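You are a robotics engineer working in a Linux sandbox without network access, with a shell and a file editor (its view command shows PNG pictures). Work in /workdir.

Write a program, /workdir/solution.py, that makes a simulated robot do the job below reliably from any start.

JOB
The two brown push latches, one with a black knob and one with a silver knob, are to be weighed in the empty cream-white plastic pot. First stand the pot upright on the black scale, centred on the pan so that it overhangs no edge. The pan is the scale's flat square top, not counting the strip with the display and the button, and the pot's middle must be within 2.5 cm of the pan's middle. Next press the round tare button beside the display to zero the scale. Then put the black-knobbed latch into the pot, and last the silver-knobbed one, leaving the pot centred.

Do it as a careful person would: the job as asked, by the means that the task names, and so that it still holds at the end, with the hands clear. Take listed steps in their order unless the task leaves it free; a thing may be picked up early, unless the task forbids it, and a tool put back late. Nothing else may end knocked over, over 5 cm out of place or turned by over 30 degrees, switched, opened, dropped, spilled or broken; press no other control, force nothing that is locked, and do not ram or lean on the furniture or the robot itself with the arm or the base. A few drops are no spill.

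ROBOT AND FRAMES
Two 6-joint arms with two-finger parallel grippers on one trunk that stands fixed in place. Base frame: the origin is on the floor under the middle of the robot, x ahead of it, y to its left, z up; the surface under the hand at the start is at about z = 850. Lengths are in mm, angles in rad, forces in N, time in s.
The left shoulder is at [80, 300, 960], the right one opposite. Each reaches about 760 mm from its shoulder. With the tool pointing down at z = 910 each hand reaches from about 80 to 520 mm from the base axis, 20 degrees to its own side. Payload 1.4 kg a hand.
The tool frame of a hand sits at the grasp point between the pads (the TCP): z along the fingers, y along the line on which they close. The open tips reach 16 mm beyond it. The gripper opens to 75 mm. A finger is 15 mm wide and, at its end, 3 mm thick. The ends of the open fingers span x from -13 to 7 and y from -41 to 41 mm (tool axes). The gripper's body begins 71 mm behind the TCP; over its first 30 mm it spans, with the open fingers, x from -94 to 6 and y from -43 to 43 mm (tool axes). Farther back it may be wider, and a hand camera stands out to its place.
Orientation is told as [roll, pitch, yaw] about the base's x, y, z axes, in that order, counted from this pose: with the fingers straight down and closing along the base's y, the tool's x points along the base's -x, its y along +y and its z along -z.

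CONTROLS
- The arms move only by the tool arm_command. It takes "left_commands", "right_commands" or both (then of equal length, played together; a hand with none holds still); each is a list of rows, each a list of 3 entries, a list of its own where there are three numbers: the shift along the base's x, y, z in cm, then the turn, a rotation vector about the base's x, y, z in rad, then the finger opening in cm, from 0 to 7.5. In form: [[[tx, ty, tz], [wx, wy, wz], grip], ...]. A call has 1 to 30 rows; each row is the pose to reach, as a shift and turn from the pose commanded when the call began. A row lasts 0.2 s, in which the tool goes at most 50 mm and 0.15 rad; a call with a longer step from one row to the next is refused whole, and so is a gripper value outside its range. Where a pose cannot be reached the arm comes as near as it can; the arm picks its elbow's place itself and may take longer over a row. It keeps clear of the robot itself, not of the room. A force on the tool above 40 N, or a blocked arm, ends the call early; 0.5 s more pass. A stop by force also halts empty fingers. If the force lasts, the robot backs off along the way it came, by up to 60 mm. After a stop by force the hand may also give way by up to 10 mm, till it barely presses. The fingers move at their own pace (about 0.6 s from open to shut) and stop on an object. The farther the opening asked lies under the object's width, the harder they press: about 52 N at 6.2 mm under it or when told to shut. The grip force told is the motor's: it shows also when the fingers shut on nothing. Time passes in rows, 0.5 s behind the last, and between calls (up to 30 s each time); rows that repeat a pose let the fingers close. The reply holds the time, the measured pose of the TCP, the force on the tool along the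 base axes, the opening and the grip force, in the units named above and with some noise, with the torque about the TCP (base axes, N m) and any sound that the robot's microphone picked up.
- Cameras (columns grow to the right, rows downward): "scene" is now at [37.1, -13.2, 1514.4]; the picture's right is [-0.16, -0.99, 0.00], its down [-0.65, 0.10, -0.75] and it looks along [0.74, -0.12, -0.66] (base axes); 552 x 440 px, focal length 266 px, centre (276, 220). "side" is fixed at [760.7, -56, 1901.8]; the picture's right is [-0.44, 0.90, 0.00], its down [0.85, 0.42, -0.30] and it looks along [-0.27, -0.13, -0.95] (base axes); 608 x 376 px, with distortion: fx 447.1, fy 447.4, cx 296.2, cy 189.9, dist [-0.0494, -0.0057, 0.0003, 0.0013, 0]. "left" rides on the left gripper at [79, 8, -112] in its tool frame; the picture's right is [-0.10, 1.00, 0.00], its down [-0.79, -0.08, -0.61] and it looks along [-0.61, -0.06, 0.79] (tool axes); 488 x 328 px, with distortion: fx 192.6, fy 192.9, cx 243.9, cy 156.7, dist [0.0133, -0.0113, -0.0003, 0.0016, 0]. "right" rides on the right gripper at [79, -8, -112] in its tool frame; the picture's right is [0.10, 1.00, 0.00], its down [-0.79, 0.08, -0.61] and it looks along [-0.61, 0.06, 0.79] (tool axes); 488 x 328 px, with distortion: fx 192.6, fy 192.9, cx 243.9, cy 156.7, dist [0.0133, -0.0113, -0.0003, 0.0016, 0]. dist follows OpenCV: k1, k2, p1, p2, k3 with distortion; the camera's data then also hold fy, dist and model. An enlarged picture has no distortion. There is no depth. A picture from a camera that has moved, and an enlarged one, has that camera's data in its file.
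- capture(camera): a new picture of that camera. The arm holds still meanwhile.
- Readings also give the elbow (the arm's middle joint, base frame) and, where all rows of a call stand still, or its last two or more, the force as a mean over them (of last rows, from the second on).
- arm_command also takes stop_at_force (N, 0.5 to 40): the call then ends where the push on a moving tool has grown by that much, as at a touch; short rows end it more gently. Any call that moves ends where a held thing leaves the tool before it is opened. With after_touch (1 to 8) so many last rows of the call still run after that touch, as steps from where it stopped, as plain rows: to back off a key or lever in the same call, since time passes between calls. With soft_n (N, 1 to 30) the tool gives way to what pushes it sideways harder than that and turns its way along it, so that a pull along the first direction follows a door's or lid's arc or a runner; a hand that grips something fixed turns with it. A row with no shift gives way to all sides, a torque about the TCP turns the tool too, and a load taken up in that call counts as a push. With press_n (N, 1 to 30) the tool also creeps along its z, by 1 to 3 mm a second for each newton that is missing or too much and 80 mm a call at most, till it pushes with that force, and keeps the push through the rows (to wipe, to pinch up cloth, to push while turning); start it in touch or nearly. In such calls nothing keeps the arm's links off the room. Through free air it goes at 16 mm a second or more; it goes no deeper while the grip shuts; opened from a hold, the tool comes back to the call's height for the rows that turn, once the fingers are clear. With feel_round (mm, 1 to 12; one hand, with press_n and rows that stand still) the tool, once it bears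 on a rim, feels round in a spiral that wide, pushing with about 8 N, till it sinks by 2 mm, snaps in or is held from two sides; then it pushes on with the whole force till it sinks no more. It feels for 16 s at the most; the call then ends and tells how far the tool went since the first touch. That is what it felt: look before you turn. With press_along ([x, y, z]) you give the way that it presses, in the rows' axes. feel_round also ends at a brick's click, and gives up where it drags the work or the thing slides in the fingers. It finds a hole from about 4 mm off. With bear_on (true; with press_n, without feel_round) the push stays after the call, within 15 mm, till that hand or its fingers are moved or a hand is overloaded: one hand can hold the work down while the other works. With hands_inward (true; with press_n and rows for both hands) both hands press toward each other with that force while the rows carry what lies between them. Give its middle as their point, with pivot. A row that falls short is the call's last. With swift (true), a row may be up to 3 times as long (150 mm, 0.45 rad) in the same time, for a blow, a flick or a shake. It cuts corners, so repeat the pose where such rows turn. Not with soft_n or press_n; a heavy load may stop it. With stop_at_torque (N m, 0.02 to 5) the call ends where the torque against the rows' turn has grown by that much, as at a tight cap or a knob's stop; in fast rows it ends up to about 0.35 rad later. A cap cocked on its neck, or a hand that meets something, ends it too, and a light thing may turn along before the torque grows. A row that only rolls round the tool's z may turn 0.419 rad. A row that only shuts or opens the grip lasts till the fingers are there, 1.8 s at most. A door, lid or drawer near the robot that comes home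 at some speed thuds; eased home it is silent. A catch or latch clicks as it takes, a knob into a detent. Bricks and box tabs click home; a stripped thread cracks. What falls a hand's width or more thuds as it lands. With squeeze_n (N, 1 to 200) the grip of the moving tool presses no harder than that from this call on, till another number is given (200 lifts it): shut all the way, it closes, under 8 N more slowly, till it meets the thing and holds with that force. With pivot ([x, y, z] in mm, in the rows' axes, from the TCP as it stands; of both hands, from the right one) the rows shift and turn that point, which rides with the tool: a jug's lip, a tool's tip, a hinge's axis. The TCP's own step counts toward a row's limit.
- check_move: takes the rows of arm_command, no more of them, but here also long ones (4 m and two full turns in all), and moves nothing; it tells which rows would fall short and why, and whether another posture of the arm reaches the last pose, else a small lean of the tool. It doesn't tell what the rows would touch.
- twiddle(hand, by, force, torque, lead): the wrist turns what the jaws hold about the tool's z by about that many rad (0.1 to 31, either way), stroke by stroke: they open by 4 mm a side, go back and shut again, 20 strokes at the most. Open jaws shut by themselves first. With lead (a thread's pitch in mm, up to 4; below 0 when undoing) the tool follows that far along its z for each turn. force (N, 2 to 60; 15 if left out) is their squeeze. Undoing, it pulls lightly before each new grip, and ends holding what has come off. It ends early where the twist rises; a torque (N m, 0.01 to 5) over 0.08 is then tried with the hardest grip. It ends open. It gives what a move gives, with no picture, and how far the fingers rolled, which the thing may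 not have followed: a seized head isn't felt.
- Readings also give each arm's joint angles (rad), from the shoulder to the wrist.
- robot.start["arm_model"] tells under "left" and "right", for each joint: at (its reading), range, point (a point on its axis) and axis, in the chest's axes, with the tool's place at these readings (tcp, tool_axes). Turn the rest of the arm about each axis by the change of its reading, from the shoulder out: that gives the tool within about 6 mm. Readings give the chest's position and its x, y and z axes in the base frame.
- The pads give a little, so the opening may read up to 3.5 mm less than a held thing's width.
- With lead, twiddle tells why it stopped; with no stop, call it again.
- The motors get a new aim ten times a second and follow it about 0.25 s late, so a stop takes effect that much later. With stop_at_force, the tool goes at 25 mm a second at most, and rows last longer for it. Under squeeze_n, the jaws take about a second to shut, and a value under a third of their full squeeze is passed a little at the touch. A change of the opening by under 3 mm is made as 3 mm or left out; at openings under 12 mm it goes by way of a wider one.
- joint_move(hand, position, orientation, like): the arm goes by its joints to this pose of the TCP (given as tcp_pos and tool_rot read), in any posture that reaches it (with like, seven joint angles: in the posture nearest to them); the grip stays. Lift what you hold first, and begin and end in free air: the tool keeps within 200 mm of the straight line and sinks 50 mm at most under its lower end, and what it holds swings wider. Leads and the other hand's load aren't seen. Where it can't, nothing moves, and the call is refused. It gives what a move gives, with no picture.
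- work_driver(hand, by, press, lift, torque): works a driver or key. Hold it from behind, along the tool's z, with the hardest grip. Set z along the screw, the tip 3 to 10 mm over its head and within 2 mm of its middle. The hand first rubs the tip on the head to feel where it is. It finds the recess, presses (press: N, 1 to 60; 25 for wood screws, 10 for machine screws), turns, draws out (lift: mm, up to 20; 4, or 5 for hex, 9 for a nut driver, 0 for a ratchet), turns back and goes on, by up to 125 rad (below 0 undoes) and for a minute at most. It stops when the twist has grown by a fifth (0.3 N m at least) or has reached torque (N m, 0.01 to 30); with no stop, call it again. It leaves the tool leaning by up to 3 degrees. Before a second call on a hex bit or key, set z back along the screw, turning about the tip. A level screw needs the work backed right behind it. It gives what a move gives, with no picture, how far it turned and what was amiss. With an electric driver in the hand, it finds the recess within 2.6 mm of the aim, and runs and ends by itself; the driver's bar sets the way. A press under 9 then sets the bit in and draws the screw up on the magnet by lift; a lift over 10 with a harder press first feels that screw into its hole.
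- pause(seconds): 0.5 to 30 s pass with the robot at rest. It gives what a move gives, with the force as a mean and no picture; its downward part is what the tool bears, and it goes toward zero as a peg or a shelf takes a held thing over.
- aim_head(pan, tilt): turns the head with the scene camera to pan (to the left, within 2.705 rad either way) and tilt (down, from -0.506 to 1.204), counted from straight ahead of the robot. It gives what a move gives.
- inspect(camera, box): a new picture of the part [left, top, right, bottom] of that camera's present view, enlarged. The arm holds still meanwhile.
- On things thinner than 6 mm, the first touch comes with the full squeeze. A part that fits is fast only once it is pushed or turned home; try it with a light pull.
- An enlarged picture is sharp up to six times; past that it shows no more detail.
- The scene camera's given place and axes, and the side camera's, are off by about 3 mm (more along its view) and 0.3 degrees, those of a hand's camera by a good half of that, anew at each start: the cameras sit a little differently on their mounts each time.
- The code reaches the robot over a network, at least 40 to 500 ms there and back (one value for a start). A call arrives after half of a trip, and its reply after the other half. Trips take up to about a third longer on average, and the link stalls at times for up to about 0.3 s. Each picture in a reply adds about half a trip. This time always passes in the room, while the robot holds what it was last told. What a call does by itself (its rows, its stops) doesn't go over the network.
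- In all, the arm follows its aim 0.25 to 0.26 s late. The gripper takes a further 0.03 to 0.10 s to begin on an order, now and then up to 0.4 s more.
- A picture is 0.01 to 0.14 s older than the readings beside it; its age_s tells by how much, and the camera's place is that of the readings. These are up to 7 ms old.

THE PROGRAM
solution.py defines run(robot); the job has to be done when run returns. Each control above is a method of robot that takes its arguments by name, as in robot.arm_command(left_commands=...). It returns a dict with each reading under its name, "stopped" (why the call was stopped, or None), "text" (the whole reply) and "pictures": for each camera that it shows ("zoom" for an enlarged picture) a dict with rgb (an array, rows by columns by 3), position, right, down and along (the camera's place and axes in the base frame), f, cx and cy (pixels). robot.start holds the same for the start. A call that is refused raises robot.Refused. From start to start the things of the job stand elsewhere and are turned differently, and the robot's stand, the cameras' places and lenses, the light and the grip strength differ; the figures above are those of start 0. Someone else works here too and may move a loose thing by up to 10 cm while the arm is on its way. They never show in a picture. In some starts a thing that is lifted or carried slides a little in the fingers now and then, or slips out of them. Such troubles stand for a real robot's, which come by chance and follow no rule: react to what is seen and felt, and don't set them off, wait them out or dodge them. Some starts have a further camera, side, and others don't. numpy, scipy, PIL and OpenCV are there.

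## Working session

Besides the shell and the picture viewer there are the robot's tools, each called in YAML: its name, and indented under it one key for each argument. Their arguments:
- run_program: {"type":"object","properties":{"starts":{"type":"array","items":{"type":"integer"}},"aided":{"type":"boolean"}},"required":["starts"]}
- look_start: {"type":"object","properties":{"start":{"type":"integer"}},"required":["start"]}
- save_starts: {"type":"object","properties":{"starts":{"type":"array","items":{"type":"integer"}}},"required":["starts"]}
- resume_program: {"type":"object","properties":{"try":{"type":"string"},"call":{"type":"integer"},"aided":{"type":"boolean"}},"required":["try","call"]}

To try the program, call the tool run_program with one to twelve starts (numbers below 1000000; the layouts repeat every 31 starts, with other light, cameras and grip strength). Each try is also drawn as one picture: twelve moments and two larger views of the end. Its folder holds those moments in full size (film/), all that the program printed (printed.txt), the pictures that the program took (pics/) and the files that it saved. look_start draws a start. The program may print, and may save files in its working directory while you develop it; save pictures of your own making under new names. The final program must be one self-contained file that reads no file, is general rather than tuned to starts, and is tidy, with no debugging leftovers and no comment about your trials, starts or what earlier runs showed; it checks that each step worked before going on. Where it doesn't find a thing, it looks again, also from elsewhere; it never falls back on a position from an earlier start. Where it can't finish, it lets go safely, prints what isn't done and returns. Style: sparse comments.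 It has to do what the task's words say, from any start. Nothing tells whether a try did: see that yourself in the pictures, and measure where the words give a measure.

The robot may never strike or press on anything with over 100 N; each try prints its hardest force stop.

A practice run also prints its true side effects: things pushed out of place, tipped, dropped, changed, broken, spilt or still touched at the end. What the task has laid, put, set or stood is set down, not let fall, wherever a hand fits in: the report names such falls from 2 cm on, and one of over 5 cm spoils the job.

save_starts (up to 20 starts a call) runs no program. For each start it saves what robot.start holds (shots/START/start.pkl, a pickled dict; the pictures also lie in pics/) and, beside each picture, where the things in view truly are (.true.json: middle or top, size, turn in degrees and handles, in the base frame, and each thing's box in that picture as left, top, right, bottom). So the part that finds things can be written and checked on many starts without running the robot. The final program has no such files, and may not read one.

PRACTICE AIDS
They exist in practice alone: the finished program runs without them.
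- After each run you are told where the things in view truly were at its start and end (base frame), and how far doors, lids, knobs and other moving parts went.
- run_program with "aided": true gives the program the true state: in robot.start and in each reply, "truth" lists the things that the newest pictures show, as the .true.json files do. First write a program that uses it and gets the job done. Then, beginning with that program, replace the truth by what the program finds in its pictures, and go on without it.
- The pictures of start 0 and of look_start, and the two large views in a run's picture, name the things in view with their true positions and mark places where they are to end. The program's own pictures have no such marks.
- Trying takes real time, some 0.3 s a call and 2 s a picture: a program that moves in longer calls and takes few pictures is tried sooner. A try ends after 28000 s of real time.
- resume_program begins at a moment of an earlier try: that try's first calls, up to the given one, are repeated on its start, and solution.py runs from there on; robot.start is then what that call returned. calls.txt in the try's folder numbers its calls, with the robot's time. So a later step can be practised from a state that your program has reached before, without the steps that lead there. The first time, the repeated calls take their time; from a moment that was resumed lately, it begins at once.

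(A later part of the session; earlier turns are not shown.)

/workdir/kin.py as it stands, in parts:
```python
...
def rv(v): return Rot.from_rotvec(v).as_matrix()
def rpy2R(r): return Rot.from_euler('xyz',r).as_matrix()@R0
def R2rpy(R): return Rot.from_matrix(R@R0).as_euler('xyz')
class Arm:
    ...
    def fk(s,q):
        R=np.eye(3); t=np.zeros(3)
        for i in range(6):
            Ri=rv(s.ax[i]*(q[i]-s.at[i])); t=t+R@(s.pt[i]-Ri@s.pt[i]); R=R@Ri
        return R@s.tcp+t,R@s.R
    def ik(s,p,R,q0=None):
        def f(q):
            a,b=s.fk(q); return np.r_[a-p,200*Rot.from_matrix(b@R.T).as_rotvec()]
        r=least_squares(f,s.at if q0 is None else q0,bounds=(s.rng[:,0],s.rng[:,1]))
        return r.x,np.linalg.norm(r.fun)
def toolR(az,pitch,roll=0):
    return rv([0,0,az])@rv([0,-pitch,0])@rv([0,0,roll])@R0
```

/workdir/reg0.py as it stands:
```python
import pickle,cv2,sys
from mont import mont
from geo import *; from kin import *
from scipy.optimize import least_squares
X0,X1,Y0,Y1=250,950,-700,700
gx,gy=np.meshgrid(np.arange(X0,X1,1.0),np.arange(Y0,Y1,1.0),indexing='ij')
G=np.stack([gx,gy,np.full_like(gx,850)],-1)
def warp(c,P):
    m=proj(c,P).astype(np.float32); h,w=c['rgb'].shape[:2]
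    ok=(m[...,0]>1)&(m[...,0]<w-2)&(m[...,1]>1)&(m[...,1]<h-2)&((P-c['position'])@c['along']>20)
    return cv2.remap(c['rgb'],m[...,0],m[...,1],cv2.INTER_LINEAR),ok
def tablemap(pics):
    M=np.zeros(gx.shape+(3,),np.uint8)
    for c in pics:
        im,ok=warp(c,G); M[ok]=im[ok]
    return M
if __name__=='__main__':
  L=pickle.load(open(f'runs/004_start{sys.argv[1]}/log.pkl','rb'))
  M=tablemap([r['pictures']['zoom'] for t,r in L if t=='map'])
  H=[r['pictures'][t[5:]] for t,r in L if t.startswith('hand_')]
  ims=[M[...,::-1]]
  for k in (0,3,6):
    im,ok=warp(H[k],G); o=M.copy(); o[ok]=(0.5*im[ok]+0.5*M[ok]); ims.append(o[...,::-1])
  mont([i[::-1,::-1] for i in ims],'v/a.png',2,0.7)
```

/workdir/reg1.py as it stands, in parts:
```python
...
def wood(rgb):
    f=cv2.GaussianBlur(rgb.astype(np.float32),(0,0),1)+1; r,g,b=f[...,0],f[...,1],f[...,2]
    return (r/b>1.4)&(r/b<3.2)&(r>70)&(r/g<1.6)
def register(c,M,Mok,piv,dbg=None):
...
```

```bash
cd /workdir; cat > reg2.py <<'E'
from reg1 import *
np.set_printoptions(suppress=True,linewidth=200)
for s in sys.argv[1:]:
  L=pickle.load(open(f'runs/004_start{s}/log.pkl','rb'))
  M=tablemap([r['pictures']['zoom'] for t,r in L if t=='map']); Mok=cv2.erode(cv2.morphologyEx(wood(M).astype(np.uint8),cv2.MORPH_CLOSE,np.ones((9,9))),np.ones((7,7)))>0
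  D={'left':[],'right':[]}
  for t,r in L:
    if t in('go','start'): prev=r
    for h in(['left','right'] if t=='start' else [t[5:]] if t.startswith('hand_') else []):
        p=np.array(prev[h+'_tcp_pos']); x,n,N=register(r['pictures'][h],M,Mok,p); R=rpy2R(prev[h+'_tool_rot'])
        if n>25: D[h].append((np.array(prev[h+'_joint angles'])[[0,1,3,4,5,6]],p,R,x))
  for h in D:
    A=Arm(L[0][1],h)
    print(s,h,'model err',np.round([np.linalg.norm(A.fk(q)[0]-p) for q,p,R,x in D[h]],1))
    def pred(th,q,p,R):
        a,Ra=A.fk(q); b,Rb=A.fk(q+th[:6])
        return np.r_[b-a+R@th[6:9]+th[9:12],Rot.from_matrix(Rb@Ra.T).as_rotvec()+R@th[12:15]+th[15:18]]
    W=np.r_[[1]*3,[200]*3]; prior=np.r_[[0.01]*3,[0.04]*3,[2]*3,[4]*3,[0.004]*6]
    def fit(d): return least_squares(lambda th:np.concatenate([W*(pred(th,q,p,R)-x) for q,p,R,x in d]+[th/prior]),np.zeros(18),x_scale=prior).x
    th=fit(D[h]); print('  ',np.degrees(th[:6]).round(2),th[6:12].round(1),np.degrees(th[12:]).round(2))
    for k,(q,p,R,x) in enumerate(D[h]):
        e=pred(fit(D[h][:k]+D[h][k+1:]),q,p,R)-x; e2=pred(fit(D[h][:2]),q,p,R)-x
        print('     loo',e[:3].round(1),np.degrees(e[3:]).round(1),' first two',e2[:3].round(1),np.degrees(e2[3:]).round(1))
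E
python3 reg2.py 1 4 9
```

```text
1 left model err [0.2 0.5 1.  0.4]
   [-0.21 -0.55 -0.2  -2.27 -1.14 -0.95] [  2.6  -1.1  -2.4 -11.6   0.   -3.1] [-0.04 -0.18  0.02  0.05 -0.31  0.15]
     loo [-1.4  1.5 -0.1] [0.3 0.2 0.1]  first two [-0.   0.8 -0. ] [0.  0.1 0.1]
     loo [ 0.2 -1.3 -0.6] [ 0.2  0.3 -0.2]  first two [ 0.7 -0.7  0.2] [ 0.   0.2 -0.1]
     loo [ 0.7 -0.3  0.4] [0.1 0.3 0. ]  first two [1.5 0.2 1.6] [-0.1  0.1  0. ]
     loo [2.2 0.6 1.3] [-0.7 -0.1 -0.2]  first two [3.  0.4 2.7] [-0.7 -0.  -0.2]
1 right model err [0.9 0.5 0.9 0.8 0.5 0.8 0.3 0.4]
   [-0.07  0.04  0.26  0.07 -0.77 -2.54] [ 2.3 -0.  -4.7  0.6 -1.1 -0.3] [-0.07 -0.17 -0.03 -0.21 -0.37 -0.05]
     loo [-0.6  0.4 -0.1] [-0.1  0.3  0.1]  first two [ 0.2 -0.1  0.1] [-0.   0.1 -0. ]
     loo [-0.3  0.7 -0.9] [-0.1  0.2  0.2]  first two [ 0.   0.2 -0.2] [ 0. -0. -0.]
     loo [ 0.9 -1.5 -0.1] [-0.   0.2  0.2]  first two [0.  0.4 0.4] [ 0.1 -0.2 -0. ]
     loo [ 0.3 -1.1  0.2] [ 0.2  0.5 -0.2]  first two [-0.6 -2.4  0.6] [ 0.2  0.1 -0.3]
     loo [-0.1  0.8 -0.6] [-0.1  0.1  0.1]  first two [1.  2.2 1.4] [ 0.3 -0.1 -0.1]
     loo [-0.1 -2.4  0.5] [ 0.  -0.1 -0.3]  first two [ 0.9 -1.   3. ] [ 0.3 -0.3 -0.4]
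     loo [-0.   1.   1.6] [ 0.3 -0.2  0.1]  first two [0.9 3.4 7. ] [ 0.8 -0.2 -0.1]
     loo [0.3 1.7 0.4] [ 0.2 -0.1 -0.1]  first two [1.7 4.4 6. ] [ 0.7 -0.2 -0.2]
4 left model err [0.3 0.3 0.4 0.4]
   [-0.53 -0.03 -0.38 -0.89 -0.73 -0.65] [ 1.6 -0.5 -1.9 -4.4 -0.7 -0.8] [-0.02 -0.12  0.01  0.13 -0.25  0.12]
     loo [-1.5  0.3  1. ] [ 0.1  0.4 -0.2]  first two [-0.2  0.6  0.2] [0.  0.1 0. ]
     loo [ 0.8 -0.9 -1.1] [ 0.2  0.3 -0.2]  first two [ 0.4 -0.6 -0.1] [-0.  0. -0.]
     loo [ 0.5  0.8 -0.9] [-0.1  0.   0. ]  first two [0.5 0.4 0.6] [-0.4 -0.1  0.1]
     loo [-0.6 -1.   3.9] [-0.8 -0.1 -0.1]  first two [-0.3 -0.9  4.5] [-1.  -0.1 -0. ]
4 right model err [0.4 0.5 0.3 0.4 0.5 0.3 0.6 0.4]
   [-0.23 -0.09 -0.13  0.09 -0.99 -1.19] [ 2.2 -0.2 -0.8  3.6 -4.  -0.3] [-0.06 -0.12 -0.01 -0.11 -0.33 -0.08]
     loo [-0.4  0.5  0.3] [-0.1  0.3  0. ]  first two [-0.2 -0.   0.1] [-0. -0. -0.]
     loo [ 0.4  0.8 -0.5] [-0.1  0.3  0.1]  first two [ 0.3  0.2 -0.1] [-0.  0.  0.]
     loo [ 1.3  0.3 -0.6] [-0.1  0.2  0.2]  first two [ 0.1  1.8 -0.1] [-0.  -0.2  0.1]
     loo [0.9 0.1 0. ] [-0.   0.2 -0.2]  first two [-1.1 -2.1  0.1] [ 0.  -0.1 -0.3]
     loo [-0.2  0.7 -0.4] [-0.1  0.   0. ]  first two [0.1 1.3 1.3] [ 0.2 -0.2 -0.1]
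     loo [-1.6 -2.3 -0.8] [-0.1  0.1 -0.2]  first two [-1.  -2.4  1.2] [-0.1 -0.2 -0.3]
     loo [0.2 0.3 1. ] [ 0.3 -0.2  0. ]  first two [-0.4  1.4  4.8] [ 0.6 -0.4 -0.1]
     loo [-0.6 -0.4  1.4] [ 0.3 -0.2  0.1]  first two [-0.7  1.   5.1] [ 0.7 -0.4 -0.1]
9 left model err [0.3 0.1 0.6 0.4]
   [ 0.19  0.21 -0.31  1.72  0.83 -2.65] [ 0.6 -3.7 -5.1  2.5 -2.9 -4.3] [-0.15 -0.07  0.07  0.23 -0.25  0.14]
     loo [-4.1  2.   0.1] [ 0.1  0.5 -0. ]  first two [-1.   0.9 -0.6] [-0.   0.1  0.1]
     loo [ 0.3 -0.2  0.1] [ 0.1  0.2 -0.1]  first two [ 0.9 -0.6  0.7] [-0.1 -0.1 -0. ]
     loo [ 0.2  0.1 -1.2] [ 0.  -0.1 -0.1]  first two [ 2.  -0.9  0.7] [-0.3 -0.3 -0. ]
     loo [ 3.1 -2.9  4.4] [-1.  -0.1 -0.1]  first two [ 4.  -4.2  5.3] [-1.1 -0.1 -0.1]
9 right model err [0.4 0.6 0.5 0.5 0.4 0.2]
   [-0.3   0.01  0.15  3.55 -1.12 -1.31] [ 0.4 -0.3 -1.9  8.3  1.8 -5.1] [-0.   -0.17 -0.01 -0.05 -0.1  -0.01]
     loo [-2.4 -0.9 -0.3] [-0.   0.3  0. ]  first two [-0.8 -0.6 -0.4] [-0.1  0.  -0.1]
     loo [-0.8  0.6  0.1] [0.1 0.1 0.4]  first two [0.6 0.6 0.5] [ 0.1 -0.1  0.1]
     loo [ 1.1 -2.4 -0.1] [-0.3 -0.2 -0.2]  first two [0.5 0.2 0.4] [-0.3 -0.5 -0.3]
     loo [-0.4 -1.9  0.1] [-0.   0.1 -0.2]  first two [ 0.9 -2.4  0.7] [ 0.1 -0.3 -0.4]
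     loo [-1.3  4.5  1.2] [ 0.3 -0.   0.1]  first two [-0.2  5.2  2.2] [ 0.4 -0.2 -0.1]
     loo [ 2.6 -1.1 -0.1] [-0.  -0.2 -0.1]  first two [3.1 0.5 1. ] [ 0.1 -0.4 -0.3]
```

```bash
cd /workdir; { cat kin.py; cat <<'E'
import pickle
def run(robot):
    log=[]; rng=np.random.default_rng(1)
    r=robot.arm_command(left_commands=[[[0,0,3.5*k],[0,-0.1*k,0],7.5] for k in range(1,5)],right_commands=[[[0,0,3.5*k],[0,-0.1*k,0],7.5] for k in range(1,5)])
    for h,sg in(('right',-1),('left',1)):
        A=Arm(robot.start,h)
        for P,pitch in(([400,sg*300,1030],0.4),([560,sg*150,1040],0.8),([680,sg*200,1040],1.0)):
            P=np.array(P,float); R=toolR(np.arctan2(P[1]-sg*300,P[0]-60),pitch)
            r=robot.joint_move(hand=h,position=list(P),orientation=list(R2rpy(R)))
            qc,e=A.ik(P,R); log.append((h,'jm',qc,r))
            q0=qc.copy()
            for k in range(14):
                amp=[0.08,0.01,0.01,0.03][k%4]
                qn=(q0 if k%4==0 else qc)+rng.uniform(-1,1,6)*amp*np.array([1,.5,.5,1,1,1])
                p0,Ra=A.fk(qc); rows=[]
                n=3 if k%2==0 else 1
                for i in range(1,n+1):
                    p1,Rb=A.fk(qc+(qn-qc)*i/n); rows.append([list((p1-p0)/10),list(Rot.from_matrix(Rb@Ra.T).as_rotvec()),7.5])
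                r=robot.arm_command(**{h+'_commands':rows}); qc=qn; log.append((h,'mv',qc,r))
                if k%7==0: r=robot.pause(seconds=2); log.append((h,'pause',qc,r))
        robot.joint_move(hand=h,position=[300,sg*400,1050],orientation=[0,-0.5,0])
    pickle.dump(log,open('log.pkl','wb'))
E
} > solution.py
```

```text
(no output)
```

run_program:
  starts: [1,9]

```text
start 1: the program ran to its end; ended at 129 s after 105 calls; force stops 0; side effects: none; picture: runs/005_start1/film.png
truly, at the start (base frame, mm): plastic pot middle [518.0, 294.0, 900.0], turned 58.0 degrees; parts scale pan top [538.0, 49.0, 868.0], turned -90.0 degrees; parts scale tare button middle [434.0, -6.0, 869.0], slid to -0.0 (shut 0.0, open 2.0); push latch middle [432.0, -138.0, 865.0], turned -68.0 degrees; push latch middle [559.0, -164.0, 865.0], turned -96.0 degrees; parts scale middle [520.0, 49.0, 859.0], turned -90.0 degrees; charging socket middle [690.0, -101.0, 875.0], turned 0.0 degrees
truly, at the end (base frame, mm): plastic pot middle [518.0, 294.0, 900.0], turned 58.0 degrees; parts scale pan top [538.0, 49.0, 868.0], turned -90.0 degrees; parts scale tare button middle [434.0, -6.0, 869.0], slid to -0.0 (shut 0.0, open 2.0); push latch middle [432.0, -138.0, 865.0], turned -68.0 degrees; push latch middle [559.0, -164.0, 865.0], turned -96.0 degrees; van curtain middle [530.0, 699.0, 851.0], its own corners [[367.0, 909.0, 851.0], [367.0, 505.0, 851.0], [685.0, 497.0, 851.0], [684.0, 899.0, 851.0]], 100% lying open
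truly, parts that move: parts scale tare button slides from 0 (shut) to 2 (open) mm: -0 at the start, -0 to -0 on the way, -0 at the end

start 9: the program ran to its end; ended at 137 s after 105 calls; force stops 0; side effects: none; picture: runs/005_start9/film.png
truly, at the start (base frame, mm): plastic pot middle [469.0, 242.0, 900.0], turned 48.0 degrees; parts scale pan top [533.0, 0.0, 868.0], turned -90.0 degrees; parts scale tare button middle [429.0, -55.0, 869.0], slid to -0.0 (shut 0.0, open 2.0); push latch middle [452.0, -151.0, 865.0], turned 43.0 degrees; push latch middle [519.0, -264.0, 865.0], turned 73.0 degrees; parts scale middle [515.0, 0.0, 859.0], turned -90.0 degrees; charging socket middle [685.0, -150.0, 875.0], turned 0.0 degrees
truly, at the end (base frame, mm): plastic pot middle [469.0, 242.0, 900.0], turned 48.0 degrees; parts scale pan top [533.0, 0.0, 868.0], turned -90.0 degrees; parts scale tare button middle [429.0, -55.0, 869.0], slid to -0.0 (shut 0.0, open 2.0); push latch middle [452.0, -151.0, 865.0], turned 43.0 degrees; push latch middle [519.0, -264.0, 865.0], turned 73.0 degrees
truly, parts that move: parts scale tare button slides from 0 (shut) to 2 (open) mm: -0 at the start, -0 to -0 on the way, -0 at the end
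```

```bash
cd /workdir; python3 - <<'E'
import pickle,numpy as np
np.set_printoptions(suppress=True,linewidth=220,formatter={'float':lambda v:'%5.0f'%v})
for s in (1,9):
    L=pickle.load(open(f'runs/005_start{s}/log.pkl','rb')); pq=None;pc=None
    rows=[]
    for n,(h,t,qc,r) in enumerate(L):
        q=np.array(r[h+'_joint angles'])[[0,1,3,4,5,6]]
        if pq is not None and t=='mv': rows.append((h,n//17,q-pq,qc-q,qc-pc))
        if s==1 and n<34: print(t[:2],'dcmd',(qc-pc)*1000 if pc is not None else '','dq',(q-pq)*1000 if pq is not None else '','e',(qc-q)*1000,np.array(r[h+'_wrist_force']),q[2].round(2))
        pq,pc=q,qc
    for g in range(6):
        dq=np.array([r[2] for r in rows if r[1]==g]); e=np.array([r[3] for r in rows if r[1]==g])*1000
        print(s,g,' | '.join('%5.1f±%3.1f %5.1f±%3.1f'%(e[dq[:,j]>.003,j].mean(),e[dq[:,j]>.003,j].std(),e[dq[:,j]<-.003,j].mean(),e[dq[:,j]<-.003,j].std()) for j in range(6)))
E
```

```text
jm dcmd  dq  e [    3     5   -12    10    -3     3] [   -2    -1    -2] 1.57
mv dcmd [    2    36   -28    72   -30   -12] dq [    5    35   -41    82   -22    -7] e [   -0     6     0     0   -11    -2] [   -6    -1    -4] 1.53
pa dcmd [    0     0     0     0     0     0] dq [    0     0     0     0     0     0] e [   -0     6     0     0   -11    -2] [   -3    -0    -3] 1.53
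mv dcmd [    7    -1     0    -9     5     1] dq [    6     0     0    -7    -2     0] e [    1     5     1    -2    -4    -1] [    1    -1     1] 1.53
mv dcmd [   -3     3    -2    -1    -7    -2] dq [   -4     4     0     0    -9    -5] e [    1     4    -1    -3    -2     2] [   -3    -0    -2] 1.53
mv dcmd [  -18    -7     8   -13    -1    29] dq [  -15     0     0   -13    -3    24] e [   -2    -3     6    -3    -0     6] [    2     0     2] 1.53
mv dcmd [   87   -13    26   -84   -21    60] dq [   80    -2    20   -76   -18    60] e [    5   -14    12   -11    -3     6] [    4     0     3] 1.55
mv dcmd [    0    -4     1     6     2     8] dq [    5    -4     3     0     4    12] e [    0   -14    10    -6    -5     3] [    5    -0     2] 1.56
mv dcmd [   -9     0    -0    -9     3     7] dq [   -7    -6     7   -13     0     7] e [   -2    -8     3    -2    -2     3] [    4     0     3] 1.56
mv dcmd [    6    -7    10     1     1    15] dq [    5    -4     4     0     1    12] e [   -1   -11     9    -1    -2     6] [   -1    -1    -2] 1.57
pa dcmd [    0     0     0     0     0     0] dq [    0    -2     0     0     0     4] e [   -1    -9     9    -1    -2     2] [    1    -1     1] 1.57
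mv dcmd [ -127    18     0    84    -1   -57] dq [ -125     6     5    75     0   -53] e [   -3     3     4     8    -3    -3] [   -4     1    -2] 1.57
mv dcmd [   -6    -4     4     7     8    -1] dq [   -9     0     7     6     2    -5] e [   -0    -1     1     9     2     2] [   -4     2    -2] 1.58
mv dcmd [   -5    -5     1     4     7    -4] dq [   -5     0     0    12     5    -3] e [    0    -6     2     2     4     0] [   -0     0    -0] 1.58
mv dcmd [  -17     4     9    28   -21    -1] dq [  -13     0    10    21   -14     0] e [   -4    -2     1     9    -3    -1] [   -1     3    -1] 1.59
mv dcmd [  147   -27   -22  -161    84    25] dq [  138   -25    -8  -145    74    19] e [    5    -3   -12    -8     7     5] [    4    -0     1] 1.58
mv dcmd [    7     4     2    -5     5    -6] dq [    9     0     0    -9     7     0] e [    3     1   -11    -4     5    -1] [    4     0     2] 1.58
jm dcmd [  222   366  -350  -341   -33   -62] dq [  223   358  -350  -338   -25   -60] e [    1     9   -10    -7    -3    -2] [   -3    -1    -0] 1.23
mv dcmd [   53   -35    26   -54   -20   -29] dq [   46   -11     9   -54   -22   -29] e [    8   -15     7    -7    -1    -3] [    7     2     3] 1.24
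pa dcmd [    0     0     0     0     0     0] dq [    0     0     0     0     0     0] e [    8   -15     7    -7    -1    -3] [    6     1     2] 1.24
mv dcmd [    4    -3    -1   -10    -5    -2] dq [    5     0     0     0     0    -2] e [    7   -19     6   -17    -5    -2] [   -2    -1    -2] 1.24
mv dcmd [   -8     1    -1     5     3    -1] dq [    0    -3     0    -6     1    -2] e [   -1   -14     4    -6    -3    -2] [    5     2     1] 1.24
mv dcmd [   22     4     9    -9     3   -18] dq [   18     0    14   -15    -1   -17] e [    3   -10    -0    -1     0    -3] [    5     1     3] 1.25
mv dcmd [    8    12   -53     0   -20    93] dq [    8     0   -52     0   -14    87] e [    4     2    -1    -1    -5     3] [   -4    -2    -4] 1.2
mv dcmd [    4    -4    -1    -2     3    -1] dq [    2     0    -5     3     1    -2] e [    6    -2     3    -5    -3     4] [   -3    -3    -2] 1.2
mv dcmd [    2     3     2    -3    -1    -3] dq [    4     0     0     0     0     0] e [    3     2     5    -8    -4     1] [    1    -0     0] 1.2
mv dcmd [  -23    -9    -6   -11   -11     5] dq [  -16    -2     3   -17   -14     4] e [   -4    -5    -4    -2    -1     2] [   -1     2     0] 1.2
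pa dcmd [    0     0     0     0     0     0] dq [   -2     0     0     0     2     0] e [   -2    -5    -4    -2    -3     2] [    1     1     0] 1.2
mv dcmd [   14    52    48   125    63    24] dq [    7    49    26   122    49    19] e [    5    -3    18     1    11     6] [    3     1     2] 1.23
mv dcmd [    4     0    -4    -0    -6    -7] dq [    4     0     2    -2     4    -3] e [    5    -2    12     3     1     2] [    1     0     2] 1.23
mv dcmd [    0     3    -2     5     1    -7] dq [    0     0     9     4     0    -6] e [    5     0     1     4     2     1] [    1    -0     1] 1.24
mv dcmd [   28    -3    -6    21   -23    14] dq [   27    -2     0    12   -16    11] e [    6    -1    -6    13    -5     4] [    6     2     4] 1.24
mv dcmd [ -157   -30   -32   -13    -5     9] dq [ -148   -12   -39     5    -5    12] e [   -4   -19     1    -5    -5     2] [    3     1     0] 1.2
mv dcmd [    3     2     0    -4    -2     9] dq [    0    -2    -1    -7    -2     2] e [   -1   -15     2    -1    -5     8] [    5     1     1] 1.2
1 0   1.8±2.4  -1.4±1.7 |   4.4±1.1  -9.0±4.0 |   5.1±4.1  -6.0±6.2 |   5.7±3.9  -5.1±3.4 |   2.9±4.6  -4.8±3.6 |   4.8±1.6  -0.2±1.9
1 1   5.1±1.7  -3.8±0.2 |  -2.5±0.0 -16.3±2.0 |   4.0±7.7   1.0±1.5 |   1.8±6.7  -3.5±2.6 |   6.0±4.9  -3.5±2.1 |   3.3±1.8  -1.5±1.8
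1 2   3.7±3.5  -1.9±2.3 |  10.5±0.0 -13.7±0.0 |   4.6±0.9  -0.8±8.1 |  -1.7±3.7  -2.1±3.0 |   2.5±0.7  -4.5±2.7 |   4.4±2.2  -3.2±2.0
1 3   2.1±3.4  -5.6±3.7 |   8.3±1.7  -9.1±3.8 |  10.1±1.5  -3.2±3.4 |   1.5±4.5 -10.0±2.7 |   7.2±4.1  -5.2±4.2 |   5.1±4.5  -6.9±3.6
1 4   4.1±1.7  -1.4±3.9 |  11.1±6.0 -12.5±0.5 |   5.0±2.7 -12.9±8.0 |   2.7±2.8  -5.9±1.2 |   4.4±3.6  -3.4±3.1 |   4.2±2.8  -5.0±0.8
1 5   3.9±1.8  -5.2±1.9 |   1.7±8.4   2.9±0.0 |  -1.3±9.3   8.6±7.8 |  -4.0±6.6   1.6±2.4 |   4.0±4.4  -3.0±3.1 |   3.7±2.0  -7.8±2.0
9 0   1.5±2.2  -2.4±1.6 |   3.8±2.5  -9.4±1.7 |   4.1±2.9  -4.9±2.2 |   3.8±1.7  -6.8±3.9 |   2.6±4.3  -5.3±2.2 |   4.3±1.8  -0.9±2.3
9 1   3.8±0.8  -0.9±1.4 |   9.9±0.0 -12.0±2.6 |   0.1±4.3  -5.0±3.2 |   0.3±4.7  -3.0±4.8 |   3.7±0.0  -2.8±3.2 |   5.5±1.8  -2.6±2.3
9 2   4.1±2.3  -2.5±1.1 |  12.8±3.5  -5.7±8.4 |  -2.7±5.1  -0.7±3.7 |  -1.9±3.1  -1.7±4.2 |   4.4±1.7  -2.5±4.1 |   5.5±1.6  -4.1±1.8
9 3   0.9±2.4  -4.7±1.5 |   8.5±1.7  -5.7±1.9 |   2.2±2.6  -6.7±3.4 |   8.2±1.0  -4.4±2.5 |   6.3±2.2  -5.0±2.5 |   5.4±0.6  -5.9±1.6
9 4   2.1±2.5  -1.8±2.7 |   6.3±0.0 -12.7±2.0 |   5.3±3.9   1.1±0.0 |   2.4±4.4 -10.1±2.7 |   6.5±3.2  -5.6±3.3 |   6.9±1.6  -5.1±1.0
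9 5   2.9±1.2  -3.9±1.6 |   4.6±4.6   nan±nan |  -4.9±5.5   0.6±2.9 |   2.4±4.4  -0.8±4.6 |   5.4±2.4  -4.7±2.0 |   5.7±2.4  -4.9±1.2<stdin>:13: RuntimeWarning: Mean of empty slice.
numpy/_core/_methods.py:144: RuntimeWarning: invalid value encountered in scalar divide
  ret = ret.dtype.type(ret / rcount)
numpy/_core/_methods.py:222: RuntimeWarning: Degrees of freedom <= 0 for slice
  ret = _var(a, axis=axis, dtype=dtype, out=out, ddof=ddof,
numpy/_core/_methods.py:180: RuntimeWarning: invalid value encountered in divide
  arrmean = um.true_divide(arrmean, div, out=arrmean,
numpy/_core/_methods.py:214: RuntimeWarning: invalid value encountered in scalar divide
  ret = ret.dtype.type(ret / rcount)
```

```bash
cd /workdir; { cat kin.py; cat <<'E'
import pickle
def run(robot):
    log=[('start',robot.start)]; S={}
    def note(tag,r): log.append((tag,r)); return r
    def zoom(cam,P,w,tag):
        c=S[cam]; v=np.array(P)-c['position']; u=c['cx']+c['f']*(v@c['right'])/(v@c['along']); t=c['cy']+c['f']*(v@c['down'])/(v@c['along'])
        try: return note(tag,robot.inspect(camera=cam,box=[int(u-w/2),int(t-w*0.4),int(u+w/2),int(t+w*0.4)]))
        except robot.Refused as e: print('refused',tag,e)
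    up=[[[0,0,3.3*k],[0,-0.015*k*k,0],7.5] for k in range(1,5)]
    robot.arm_command(left_commands=up,right_commands=up)
    robot.joint_move(hand='left',position=[200,560,1060],orientation=list(R2rpy(toolR(1.0,0.4))))
    robot.joint_move(hand='right',position=[200,-560,1060],orientation=list(R2rpy(toolR(-1.0,0.4))))
    r=note('head',robot.aim_head(pan=-0.1,tilt=0.9))
    r=note('cap',robot.capture(camera='scene')); S['scene']=r['pictures']['scene']
    T=r['truth']; T=T['things'] if isinstance(T,dict) else T
    for y in (-330,0,330): zoom('scene',[560,y,850],S['scene']['f']*0.66,'map')
    for t in T:
        if t['name'] in('push latch','plastic pot','parts scale'): zoom('scene',t['centre'],92,t['name'])
    pickle.dump(log,open('log.pkl','wb'))
E
} > solution.py
cat > ins0.py <<'E'
import numpy as np
from kin import *
def hand_pts(op):
    P=[]
    for z in np.arange(14,-72,-2.):
        x0=np.interp(z,[-54,-49,-42,-33,-18,-3,14],[-92,-75,-60,-47,-33,-20,-6]); t=np.interp(z,[-60,-50,-40,-20,-10,14],[23.5,22,19,11,7.5,3])
        for x in np.linspace(x0,7,6):
            for s in(-1,1): P.append([x,s*(op/2+t),z])
    for x in(-96,-50,8):
        for y in(-43,0,43): P.append([x,y,-72])
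    return np.array(P)
def latch_pts():
    P=[[x,y,z] for x in np.linspace(-31,31,9) for y in(-17,17) for z in(0,15)]+[[40,y,z] for y in(-7.5,7.5) for z in(4,12)]
    P+=[[-6+13*np.cos(a),13*np.sin(a),z] for a in np.arange(0,6.28,0.5) for z in(15,30)]
    return np.array(P,float)
def best(Lt,ct,op,th,m=4):
    R=toolR(0,np.radians(th)); H=hand_pts(op+7)@R.T; L=Lt@R.T; c=R@ct; A=np.r_[H,L]; out=(-1e9,)
    for dx in np.arange(-40,40,1.):
      for dy in (-6,-3,0,3,6):
        bad=np.hypot(A[:,0]+dx,A[:,1]+dy)>45-m; z=max(100+m*0.5-A[bad,2].min(),5-L[:,2].min())
        out=max(out,(-(z+L[:,2].min()-5),z+c[2]-5-10,dx,z))
    return '%3.0f/%3.0f'%(-out[0],out[1])
def inhand(Rl,g,th1):
    R=toolR(0,np.radians(th1)); tip=np.array([[-6,0,14],[7,0,14]])@R.T
    p=np.array(g,float); p[:2]-=(R@[0,0,7])[:2]; p[2]-=tip[:,2].min()
    return (latch_pts()@Rl.T-p)@R,(Rl@[0,0,10]-p)@R
ths=(20,25,30,35,40,45,50,55,60,65,70)
print(' '*28,'   '.join('%5d'%t for t in ths))
for name,Rl,g,op,t1s in(('knob across',rv([0,0,np.pi/2]),[0,-6,17],26,(0,25,45)),('knob along',rv([0,0,np.pi]),[6,0,17],26,(-15,0,25)),('body mid',rv([0,0,np.pi]),[0,0,3],34,(-15,0,25)),('body end',rv([0,0,np.pi]),[20,0,3],34,(-20,-10,0,15,30)),('body bolt end',np.eye(3),[20,0,3],34,(-20,0,15))):
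    for t1 in t1s:
        Lt,ct=inhand(Rl,g,t1); print('%-22s%5d '%(name,t1),' '.join(best(Lt,ct,op,t) for t in ths))
E
python3 ins0.py
```

```text
                                20      25      30      35      40      45      50      55      60      65      70
knob across               0   42/ 47  47/ 53  50/ 57  54/ 62  58/ 66  61/ 70  63/ 72  66/ 76  69/ 79  71/ 81  73/ 82
knob across              25   37/ 38  42/ 42  46/ 47  50/ 53  53/ 57  55/ 60  58/ 64  61/ 68  63/ 71  65/ 74  68/ 77
knob across              45   38/ 44  34/ 39  38/ 42  45/ 47  49/ 51  55/ 55  57/ 58  60/ 63  62/ 66  63/ 69  66/ 72
knob along              -15   11/ 29  15/ 35  17/ 40  20/ 45  23/ 49  27/ 54  29/ 58  32/ 61  35/ 65  38/ 68  43/ 73
knob along                0   18/ 28  20/ 32  23/ 38  25/ 43  28/ 49  31/ 53  32/ 56  35/ 61  37/ 64  38/ 67  41/ 70
knob along               25   31/ 34  27/ 27  29/ 31  32/ 37  35/ 43  38/ 48  40/ 53  41/ 57  43/ 61  44/ 64  45/ 67
body mid                -15   31/ 49  31/ 52  33/ 56  34/ 58  35/ 61  36/ 64  37/ 65  39/ 69  41/ 71  45/ 75  48/ 79
body mid                  0   40/ 50  40/ 53  42/ 57  43/ 61  43/ 63  43/ 66  45/ 70  44/ 70  45/ 73  47/ 76  49/ 79
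body mid                 25   45/ 47  50/ 50  52/ 54  53/ 58  56/ 64  56/ 66  58/ 70  58/ 73  58/ 76  56/ 77  56/ 79
body end                -20   20/ 41  13/ 35  11/ 35  11/ 37  11/ 39  13/ 41  14/ 44  18/ 48  21/ 52  25/ 55  29/ 59
body end                -10   36/ 51  23/ 41  18/ 38  17/ 39  17/ 41  17/ 43  19/ 47  21/ 50  23/ 52  25/ 56  29/ 59
body end                  0   55/ 65  42/ 55  26/ 42  25/ 43  24/ 44  23/ 46  24/ 48  25/ 52  27/ 54  28/ 57  30/ 60
body end                 15   73/ 76  63/ 68  53/ 60  36/ 46  35/ 47  34/ 49  34/ 52  34/ 54  35/ 57  35/ 60  36/ 62
body end                 30   75/ 80  75/ 77  70/ 70  56/ 59  46/ 51  45/ 52  44/ 54  45/ 57  45/ 60  45/ 62  44/ 65
body bolt end           -20   18/ 36  16/ 35  15/ 35  16/ 37  17/ 39  19/ 41  22/ 44  26/ 48  29/ 52  33/ 55  38/ 59
body bolt end             0   45/ 55  35/ 47  27/ 42  27/ 43  27/ 44  27/ 46  28/ 48  31/ 52  32/ 54  35/ 57  38/ 60
body bolt end            15   61/ 64  50/ 56  37/ 45  36/ 46  35/ 47  36/ 50  36/ 52  38/ 55  38/ 57  40/ 60  41/ 62
```

run_program:
  starts: [2,4,7,15,16,20,22,23,25,27,28,29]
  aided: true

```text
start 2: the program ran to its end; ended at 8 s after 11 calls; force stops 0; side effects: none; picture: runs/006_start2/film.png
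truly, at the start (base frame, mm): plastic pot middle [629.0, -21.0, 900.0], turned 33.0 degrees; parts scale pan top [588.0, -190.0, 868.0], turned -90.0 degrees; parts scale tare button middle [484.0, -245.0, 869.0], slid to -0.0 (shut 0.0, open 2.0); push latch middle [440.0, -386.0, 865.0], turned 8.0 degrees; push latch middle [676.0, -508.0, 865.0], turned 124.0 degrees; parts scale middle [570.0, -190.0, 859.0], turned -90.0 degrees; charging socket middle [740.0, -340.0, 875.0], turned 0.0 degrees; van curtain middle [580.0, 649.0, 851.0], its own corners [[417.0, 859.0, 851.0], [417.0, 455.0, 851.0], [735.0, 447.0, 851.0], [734.0, 849.0, 851.0]], 100% lying open
truly, at the end (base frame, mm): plastic pot middle [629.0, -21.0, 900.0], turned 33.0 degrees; parts scale pan top [588.0, -190.0, 868.0], turned -90.0 degrees; parts scale tare button middle [484.0, -245.0, 869.0], slid to -0.0 (shut 0.0, open 2.0); push latch middle [440.0, -386.0, 865.0], turned 8.0 degrees; push latch middle [676.0, -508.0, 865.0], turned 124.0 degrees; van curtain middle [580.0, 649.0, 851.0], its own corners [[417.0, 859.0, 851.0], [417.0, 455.0, 851.0], [735.0, 447.0, 851.0], [734.0, 849.0, 851.0]], 100% lying open
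truly, parts that move: parts scale tare button slides from 0 (shut) to 2 (open) mm: -0 at the start, -0 to -0 on the way, -0 at the end

start 4: the program ran to its end; ended at 9 s after 11 calls; force stops 0; side effects: none; picture: runs/006_start4/film.png
truly, at the start (base frame, mm): plastic pot middle [444.0, 200.0, 900.0], turned -68.0 degrees; parts scale pan top [547.0, 0.0, 868.0], turned -90.0 degrees; parts scale tare button middle [443.0, -55.0, 869.0], slid to -0.0 (shut 0.0, open 2.0); push latch middle [499.0, -170.0, 865.0], turned -175.0 degrees; push latch middle [547.0, -326.0, 865.0], turned 47.0 degrees; parts scale middle [529.0, 0.0, 859.0], turned -90.0 degrees; charging socket middle [699.0, -150.0, 875.0], turned 0.0 degrees
truly, at the end (base frame, mm): plastic pot middle [444.0, 200.0, 900.0], turned -68.0 degrees; parts scale pan top [547.0, 0.0, 868.0], turned -90.0 degrees; parts scale tare button middle [443.0, -55.0, 869.0], slid to -0.0 (shut 0.0, open 2.0); push latch middle [499.0, -170.0, 865.0], turned -175.0 degrees; push latch middle [547.0, -326.0, 865.0], turned 47.0 degrees
truly, parts that move: parts scale tare button slides from 0 (shut) to 2 (open) mm: -0 at the start, -0 to -0 on the way, -0 at the end

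start 7: the program ran to its end; ended at 8 s after 11 calls; force stops 0; side effects: none; picture: runs/006_start7/film.png
truly, at the start (base frame, mm): plastic pot middle [474.0, 73.0, 900.0], turned 102.0 degrees; parts scale pan top [588.0, -251.0, 868.0], turned -90.0 degrees; parts scale tare button middle [484.0, -306.0, 869.0], slid to -0.0 (shut 0.0, open 2.0); push latch middle [464.0, -407.0, 865.0], turned -86.0 degrees; push latch middle [706.0, -548.0, 865.0], turned -25.0 degrees; parts scale middle [570.0, -251.0, 859.0], turned -90.0 degrees; charging socket middle [740.0, -401.0, 875.0], turned 0.0 degrees; van curtain middle [580.0, 649.0, 851.0], its own corners [[417.0, 859.0, 851.0], [417.0, 455.0, 851.0], [735.0, 447.0, 851.0], [734.0, 849.0, 851.0]], 100% lying open
truly, at the end (base frame, mm): plastic pot middle [474.0, 73.0, 900.0], turned 102.0 degrees; parts scale pan top [588.0, -251.0, 868.0], turned -90.0 degrees; parts scale tare button middle [484.0, -306.0, 869.0], slid to -0.0 (shut 0.0, open 2.0); push latch middle [464.0, -407.0, 865.0], turned -86.0 degrees; push latch middle [706.0, -548.0, 865.0], turned -25.0 degrees; van curtain middle [580.0, 649.0, 851.0], its own corners [[417.0, 859.0, 851.0], [417.0, 455.0, 851.0], [735.0, 447.0, 851.0], [734.0, 849.0, 851.0]], 100% lying open
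truly, parts that move: parts scale tare button slides from 0 (shut) to 2 (open) mm: -0 at the start, -0 to -0 on the way, -0 at the end

start 15: the program ran to its end; ended at 10 s after 11 calls; force stops 0; side effects: none; picture: runs/006_start15/film.png
truly, at the start (base frame, mm): plastic pot middle [430.0, 111.0, 900.0], turned -175.0 degrees; parts scale pan top [471.0, -100.0, 868.0], turned -90.0 degrees; parts scale tare button middle [367.0, -155.0, 869.0], slid to -0.0 (shut 0.0, open 2.0); push latch middle [357.0, -256.0, 865.0], turned 178.0 degrees; push latch middle [411.0, -362.0, 865.0], turned -124.0 degrees; parts scale middle [453.0, -100.0, 859.0], turned -90.0 degrees; charging socket middle [623.0, -250.0, 875.0], turned 0.0 degrees; van curtain middle [530.0, 649.0, 851.0], its own corners [[367.0, 859.0, 851.0], [367.0, 455.0, 851.0], [685.0, 447.0, 851.0], [684.0, 849.0, 851.0]], 100% lying open
truly, at the end (base frame, mm): plastic pot middle [430.0, 111.0, 900.0], turned -175.0 degrees; parts scale pan top [471.0, -100.0, 868.0], turned -90.0 degrees; parts scale tare button middle [367.0, -155.0, 869.0], slid to -0.0 (shut 0.0, open 2.0); push latch middle [357.0, -256.0, 865.0], turned 178.0 degrees; push latch middle [411.0, -362.0, 865.0], turned -124.0 degrees; van curtain middle [530.0, 649.0, 851.0], its own corners [[367.0, 859.0, 851.0], [367.0, 455.0, 851.0], [685.0, 447.0, 851.0], [684.0, 849.0, 851.0]], 100% lying open
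truly, parts that move: parts scale tare button slides from 0 (shut) to 2 (open) mm: -0 at the start, -0 to -0 on the way, -0 at the end

start 16: the program ran to its end; ended at 7 s after 11 calls; force stops 0; side effects: none; picture: runs/006_start16/film.png
truly, at the start (base frame, mm): plastic pot middle [440.0, 200.0, 900.0], turned 22.0 degrees; parts scale pan top [538.0, -104.0, 868.0], turned -90.0 degrees; parts scale tare button middle [434.0, -159.0, 869.0], slid to -0.0 (shut 0.0, open 2.0); push latch middle [420.0, -272.0, 865.0], turned -52.0 degrees; push latch middle [615.0, -381.0, 865.0], turned 124.0 degrees; parts scale middle [520.0, -104.0, 859.0], turned -90.0 degrees; charging socket middle [690.0, -254.0, 875.0], turned 0.0 degrees
truly, at the end (base frame, mm): plastic pot middle [440.0, 200.0, 900.0], turned 22.0 degrees; parts scale pan top [538.0, -104.0, 868.0], turned -90.0 degrees; parts scale tare button middle [434.0, -159.0, 869.0], slid to -0.0 (shut 0.0, open 2.0); push latch middle [420.0, -272.0, 865.0], turned -52.0 degrees; push latch middle [615.0, -381.0, 865.0], turned 124.0 degrees; van curtain middle [530.0, 749.0, 851.0], its own corners [[367.0, 959.0, 851.0], [367.0, 555.0, 851.0], [685.0, 547.0, 851.0], [684.0, 949.0, 851.0]], 100% lying open
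truly, parts that move: parts scale tare button slides from 0 (shut) to 2 (open) mm: -0 at the start, -0 to -0 on the way, -0 at the end

start 20: the program ran to its end; ended at 10 s after 11 calls; force stops 0; side effects: none; picture: runs/006_start20/film.png
truly, at the start (base frame, mm): plastic pot middle [472.0, 284.0, 900.0], turned -87.0 degrees; parts scale pan top [588.0, 8.0, 868.0], turned -90.0 degrees; parts scale tare button middle [484.0, -47.0, 869.0], slid to -0.0 (shut 0.0, open 2.0); push latch middle [418.0, -175.0, 865.0], turned -51.0 degrees; push latch middle [736.0, -229.0, 865.0], turned 151.0 degrees; parts scale middle [570.0, 8.0, 859.0], turned -90.0 degrees; charging socket middle [740.0, -142.0, 875.0], turned 0.0 degrees; van curtain middle [580.0, 599.0, 851.0], its own corners [[417.0, 809.0, 851.0], [417.0, 405.0, 851.0], [735.0, 397.0, 851.0], [734.0, 799.0, 851.0]], 100% lying open
truly, at the end (base frame, mm): plastic pot middle [472.0, 284.0, 900.0], turned -87.0 degrees; parts scale pan top [588.0, 8.0, 868.0], turned -90.0 degrees; parts scale tare button middle [484.0, -47.0, 869.0], slid to -0.0 (shut 0.0, open 2.0); push latch middle [418.0, -175.0, 865.0], turned -51.0 degrees; push latch middle [736.0, -229.0, 865.0], turned 151.0 degrees; van curtain middle [580.0, 599.0, 851.0], its own corners [[417.0, 809.0, 851.0], [417.0, 405.0, 851.0], [735.0, 397.0, 851.0], [734.0, 799.0, 851.0]], 100% lying open
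truly, parts that move: parts scale tare button slides from 0 (shut) to 2 (open) mm: -0 at the start, -0 to -0 on the way, -0 at the end

start 22: the program ran to its end; ended at 9 s after 11 calls; force stops 0; side effects: none; picture: runs/006_start22/film.png
truly, at the start (base frame, mm): plastic pot middle [532.0, 354.0, 900.0], turned -145.0 degrees; parts scale pan top [538.0, 32.0, 868.0], turned -90.0 degrees; parts scale tare button middle [434.0, -23.0, 869.0], slid to -0.0 (shut 0.0, open 2.0); push latch middle [337.0, -172.0, 865.0], turned -23.0 degrees; push latch middle [472.0, -244.0, 865.0], turned 169.0 degrees; van curtain middle [530.0, 699.0, 851.0], its own corners [[367.0, 909.0, 851.0], [367.0, 505.0, 851.0], [685.0, 497.0, 851.0], [684.0, 899.0, 851.0]], 100% lying open; charging socket middle [690.0, -118.0, 875.0], turned 0.0 degrees; parts scale middle [520.0, 32.0, 859.0], turned -90.0 degrees
truly, at the end (base frame, mm): plastic pot middle [532.0, 354.0, 900.0], turned -145.0 degrees; parts scale pan top [538.0, 32.0, 868.0], turned -90.0 degrees; parts scale tare button middle [434.0, -23.0, 869.0], slid to -0.0 (shut 0.0, open 2.0); push latch middle [337.0, -172.0, 865.0], turned -23.0 degrees; push latch middle [472.0, -244.0, 865.0], turned 169.0 degrees; van curtain middle [530.0, 699.0, 851.0], its own corners [[367.0, 909.0, 851.0], [367.0, 505.0, 851.0], [685.0, 497.0, 851.0], [684.0, 899.0, 851.0]], 100% lying open
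truly, parts that move: parts scale tare button slides from 0 (shut) to 2 (open) mm: -0 at the start, -0 to -0 on the way, -0 at the end

start 23: the program ran to its end; ended at 9 s after 11 calls; force stops 0; side effects: none; picture: runs/006_start23/film.png
truly, at the start (base frame, mm): plastic pot middle [590.0, 149.0, 900.0], turned -155.0 degrees; parts scale pan top [588.0, -103.0, 868.0], turned -90.0 degrees; parts scale tare button middle [484.0, -158.0, 869.0], slid to -0.0 (shut 0.0, open 2.0); push latch middle [558.0, -230.0, 865.0], turned -27.0 degrees; push latch middle [700.0, -398.0, 865.0], turned -9.0 degrees; parts scale middle [570.0, -103.0, 859.0], turned -90.0 degrees; charging socket middle [740.0, -253.0, 875.0], turned 0.0 degrees; van curtain middle [580.0, 699.0, 851.0], its own corners [[417.0, 909.0, 851.0], [417.0, 505.0, 851.0], [735.0, 497.0, 851.0], [734.0, 899.0, 851.0]], 100% lying open
truly, at the end (base frame, mm): plastic pot middle [590.0, 149.0, 900.0], turned -155.0 degrees; parts scale pan top [588.0, -103.0, 868.0], turned -90.0 degrees; parts scale tare button middle [484.0, -158.0, 869.0], slid to -0.0 (shut 0.0, open 2.0); push latch middle [558.0, -230.0, 865.0], turned -27.0 degrees; push latch middle [700.0, -398.0, 865.0], turned -9.0 degrees; van curtain middle [580.0, 699.0, 851.0], its own corners [[417.0, 909.0, 851.0], [417.0, 505.0, 851.0], [735.0, 497.0, 851.0], [734.0, 899.0, 851.0]], 100% lying open
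truly, parts that move: parts scale tare button slides from 0 (shut) to 2 (open) mm: -0 at the start, -0 to -0 on the way, -0 at the end

start 25: the program ran to its end; ended at 6 s after 11 calls; force stops 0; side effects: none; picture: runs/006_start25/film.png
truly, at the start (base frame, mm): plastic pot middle [579.0, 330.0, 900.0], turned 4.0 degrees; parts scale pan top [588.0, -17.0, 868.0], turned -90.0 degrees; parts scale tare button middle [484.0, -72.0, 869.0], slid to -0.0 (shut 0.0, open 2.0); push latch middle [535.0, -167.0, 865.0], turned -89.0 degrees; push latch middle [580.0, -249.0, 865.0], turned -106.0 degrees; van curtain middle [580.0, 699.0, 851.0], its own corners [[417.0, 909.0, 851.0], [417.0, 505.0, 851.0], [735.0, 497.0, 851.0], [734.0, 899.0, 851.0]], 100% lying open; parts scale middle [570.0, -17.0, 859.0], turned -90.0 degrees; charging socket middle [740.0, -167.0, 875.0], turned 0.0 degrees
truly, at the end (base frame, mm): plastic pot middle [579.0, 330.0, 900.0], turned 4.0 degrees; parts scale pan top [588.0, -17.0, 868.0], turned -90.0 degrees; parts scale tare button middle [484.0, -72.0, 869.0], slid to -0.0 (shut 0.0, open 2.0); push latch middle [535.0, -167.0, 865.0], turned -89.0 degrees; push latch middle [580.0, -249.0, 865.0], turned -106.0 degrees
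truly, parts that move: parts scale tare button slides from 0 (shut) to 2 (open) mm: -0 at the start, -0 to -0 on the way, -0 at the end

start 27: the program ran to its end; ended at 6 s after 11 calls; force stops 0; side effects: none; picture: runs/006_start27/film.png
truly, at the start (base frame, mm): plastic pot middle [448.0, 317.0, 900.0], turned 134.0 degrees; parts scale pan top [588.0, 125.0, 868.0], turned -90.0 degrees; parts scale tare button middle [484.0, 70.0, 869.0], slid to -0.0 (shut 0.0, open 2.0); push latch middle [470.0, -19.0, 865.0], turned -44.0 degrees; push latch middle [603.0, -51.0, 865.0], turned -167.0 degrees; van curtain middle [580.0, 699.0, 851.0], its own corners [[417.0, 909.0, 851.0], [417.0, 505.0, 851.0], [735.0, 497.0, 851.0], [734.0, 899.0, 851.0]], 100% lying open; charging socket middle [740.0, -25.0, 875.0], turned 0.0 degrees
truly, at the end (base frame, mm): plastic pot middle [448.0, 317.0, 900.0], turned 134.0 degrees; parts scale pan top [588.0, 125.0, 868.0], turned -90.0 degrees; parts scale tare button middle [484.0, 70.0, 869.0], slid to -0.0 (shut 0.0, open 2.0); push latch middle [470.0, -19.0, 865.0], turned -44.0 degrees; push latch middle [603.0, -51.0, 865.0], turned -167.0 degrees
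truly, parts that move: parts scale tare button slides from 0 (shut) to 2 (open) mm: -0 at the start, -0 to -0 on the way, -0 at the end

start 28: the program ran to its end; ended at 6 s after 11 calls; force stops 0; side effects: none; picture: runs/006_start28/film.png
truly, at the start (base frame, mm): plastic pot middle [576.0, 195.0, 900.0], turned -50.0 degrees; parts scale pan top [687.0, -50.0, 868.0], turned -90.0 degrees; parts scale tare button middle [583.0, -105.0, 869.0], slid to -0.0 (shut 0.0, open 2.0); push latch middle [512.0, -248.0, 865.0], turned -72.0 degrees; push latch middle [687.0, -337.0, 865.0], turned -127.0 degrees; parts scale middle [669.0, -50.0, 859.0], turned -90.0 degrees; van curtain middle [580.0, 699.0, 851.0], its own corners [[417.0, 909.0, 851.0], [417.0, 505.0, 851.0], [735.0, 497.0, 851.0], [734.0, 899.0, 851.0]], 100% lying open
truly, at the end (base frame, mm): plastic pot middle [576.0, 195.0, 900.0], turned -50.0 degrees; parts scale pan top [687.0, -50.0, 868.0], turned -90.0 degrees; parts scale tare button middle [583.0, -105.0, 869.0], slid to -0.0 (shut 0.0, open 2.0); push latch middle [512.0, -248.0, 865.0], turned -72.0 degrees; push latch middle [687.0, -337.0, 865.0], turned -127.0 degrees
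truly, parts that move: parts scale tare button slides from 0 (shut) to 2 (open) mm: -0 at the start, -0 to -0 on the way, -0 at the end

start 29: the program ran to its end; ended at 10 s after 11 calls; force stops 0; side effects: none; picture: runs/006_start29/film.png
truly, at the start (base frame, mm): plastic pot middle [502.0, 271.0, 900.0], turned -89.0 degrees; parts scale pan top [688.0, 45.0, 868.0], turned -90.0 degrees; parts scale tare button middle [584.0, -10.0, 869.0], slid to -0.0 (shut 0.0, open 2.0); push latch middle [521.0, -85.0, 865.0], turned -39.0 degrees; push latch middle [666.0, -280.0, 865.0], turned 15.0 degrees; lining carpet piece middle [752.0, -532.0, 851.0], its own corners [[630.0, -407.0, 854.0], [625.0, -645.0, 851.0], [866.0, -652.0, 852.0], [871.0, -413.0, 851.0]], 100% lying open; parts scale middle [670.0, 45.0, 859.0], turned -90.0 degrees
truly, at the end (base frame, mm): plastic pot middle [502.0, 271.0, 900.0], turned -89.0 degrees; parts scale pan top [688.0, 45.0, 868.0], turned -90.0 degrees; parts scale tare button middle [584.0, -10.0, 869.0], slid to -0.0 (shut 0.0, open 2.0); push latch middle [521.0, -85.0, 865.0], turned -39.0 degrees; push latch middle [666.0, -280.0, 865.0], turned 15.0 degrees; arch pattern middle [0.0, -746.0, 1373.0], turned 180.0 degrees
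truly, parts that move: parts scale tare button slides from 0 (shut) to 2 (open) mm: -0 at the start, -0 to -0 on the way, -0 at the end
```

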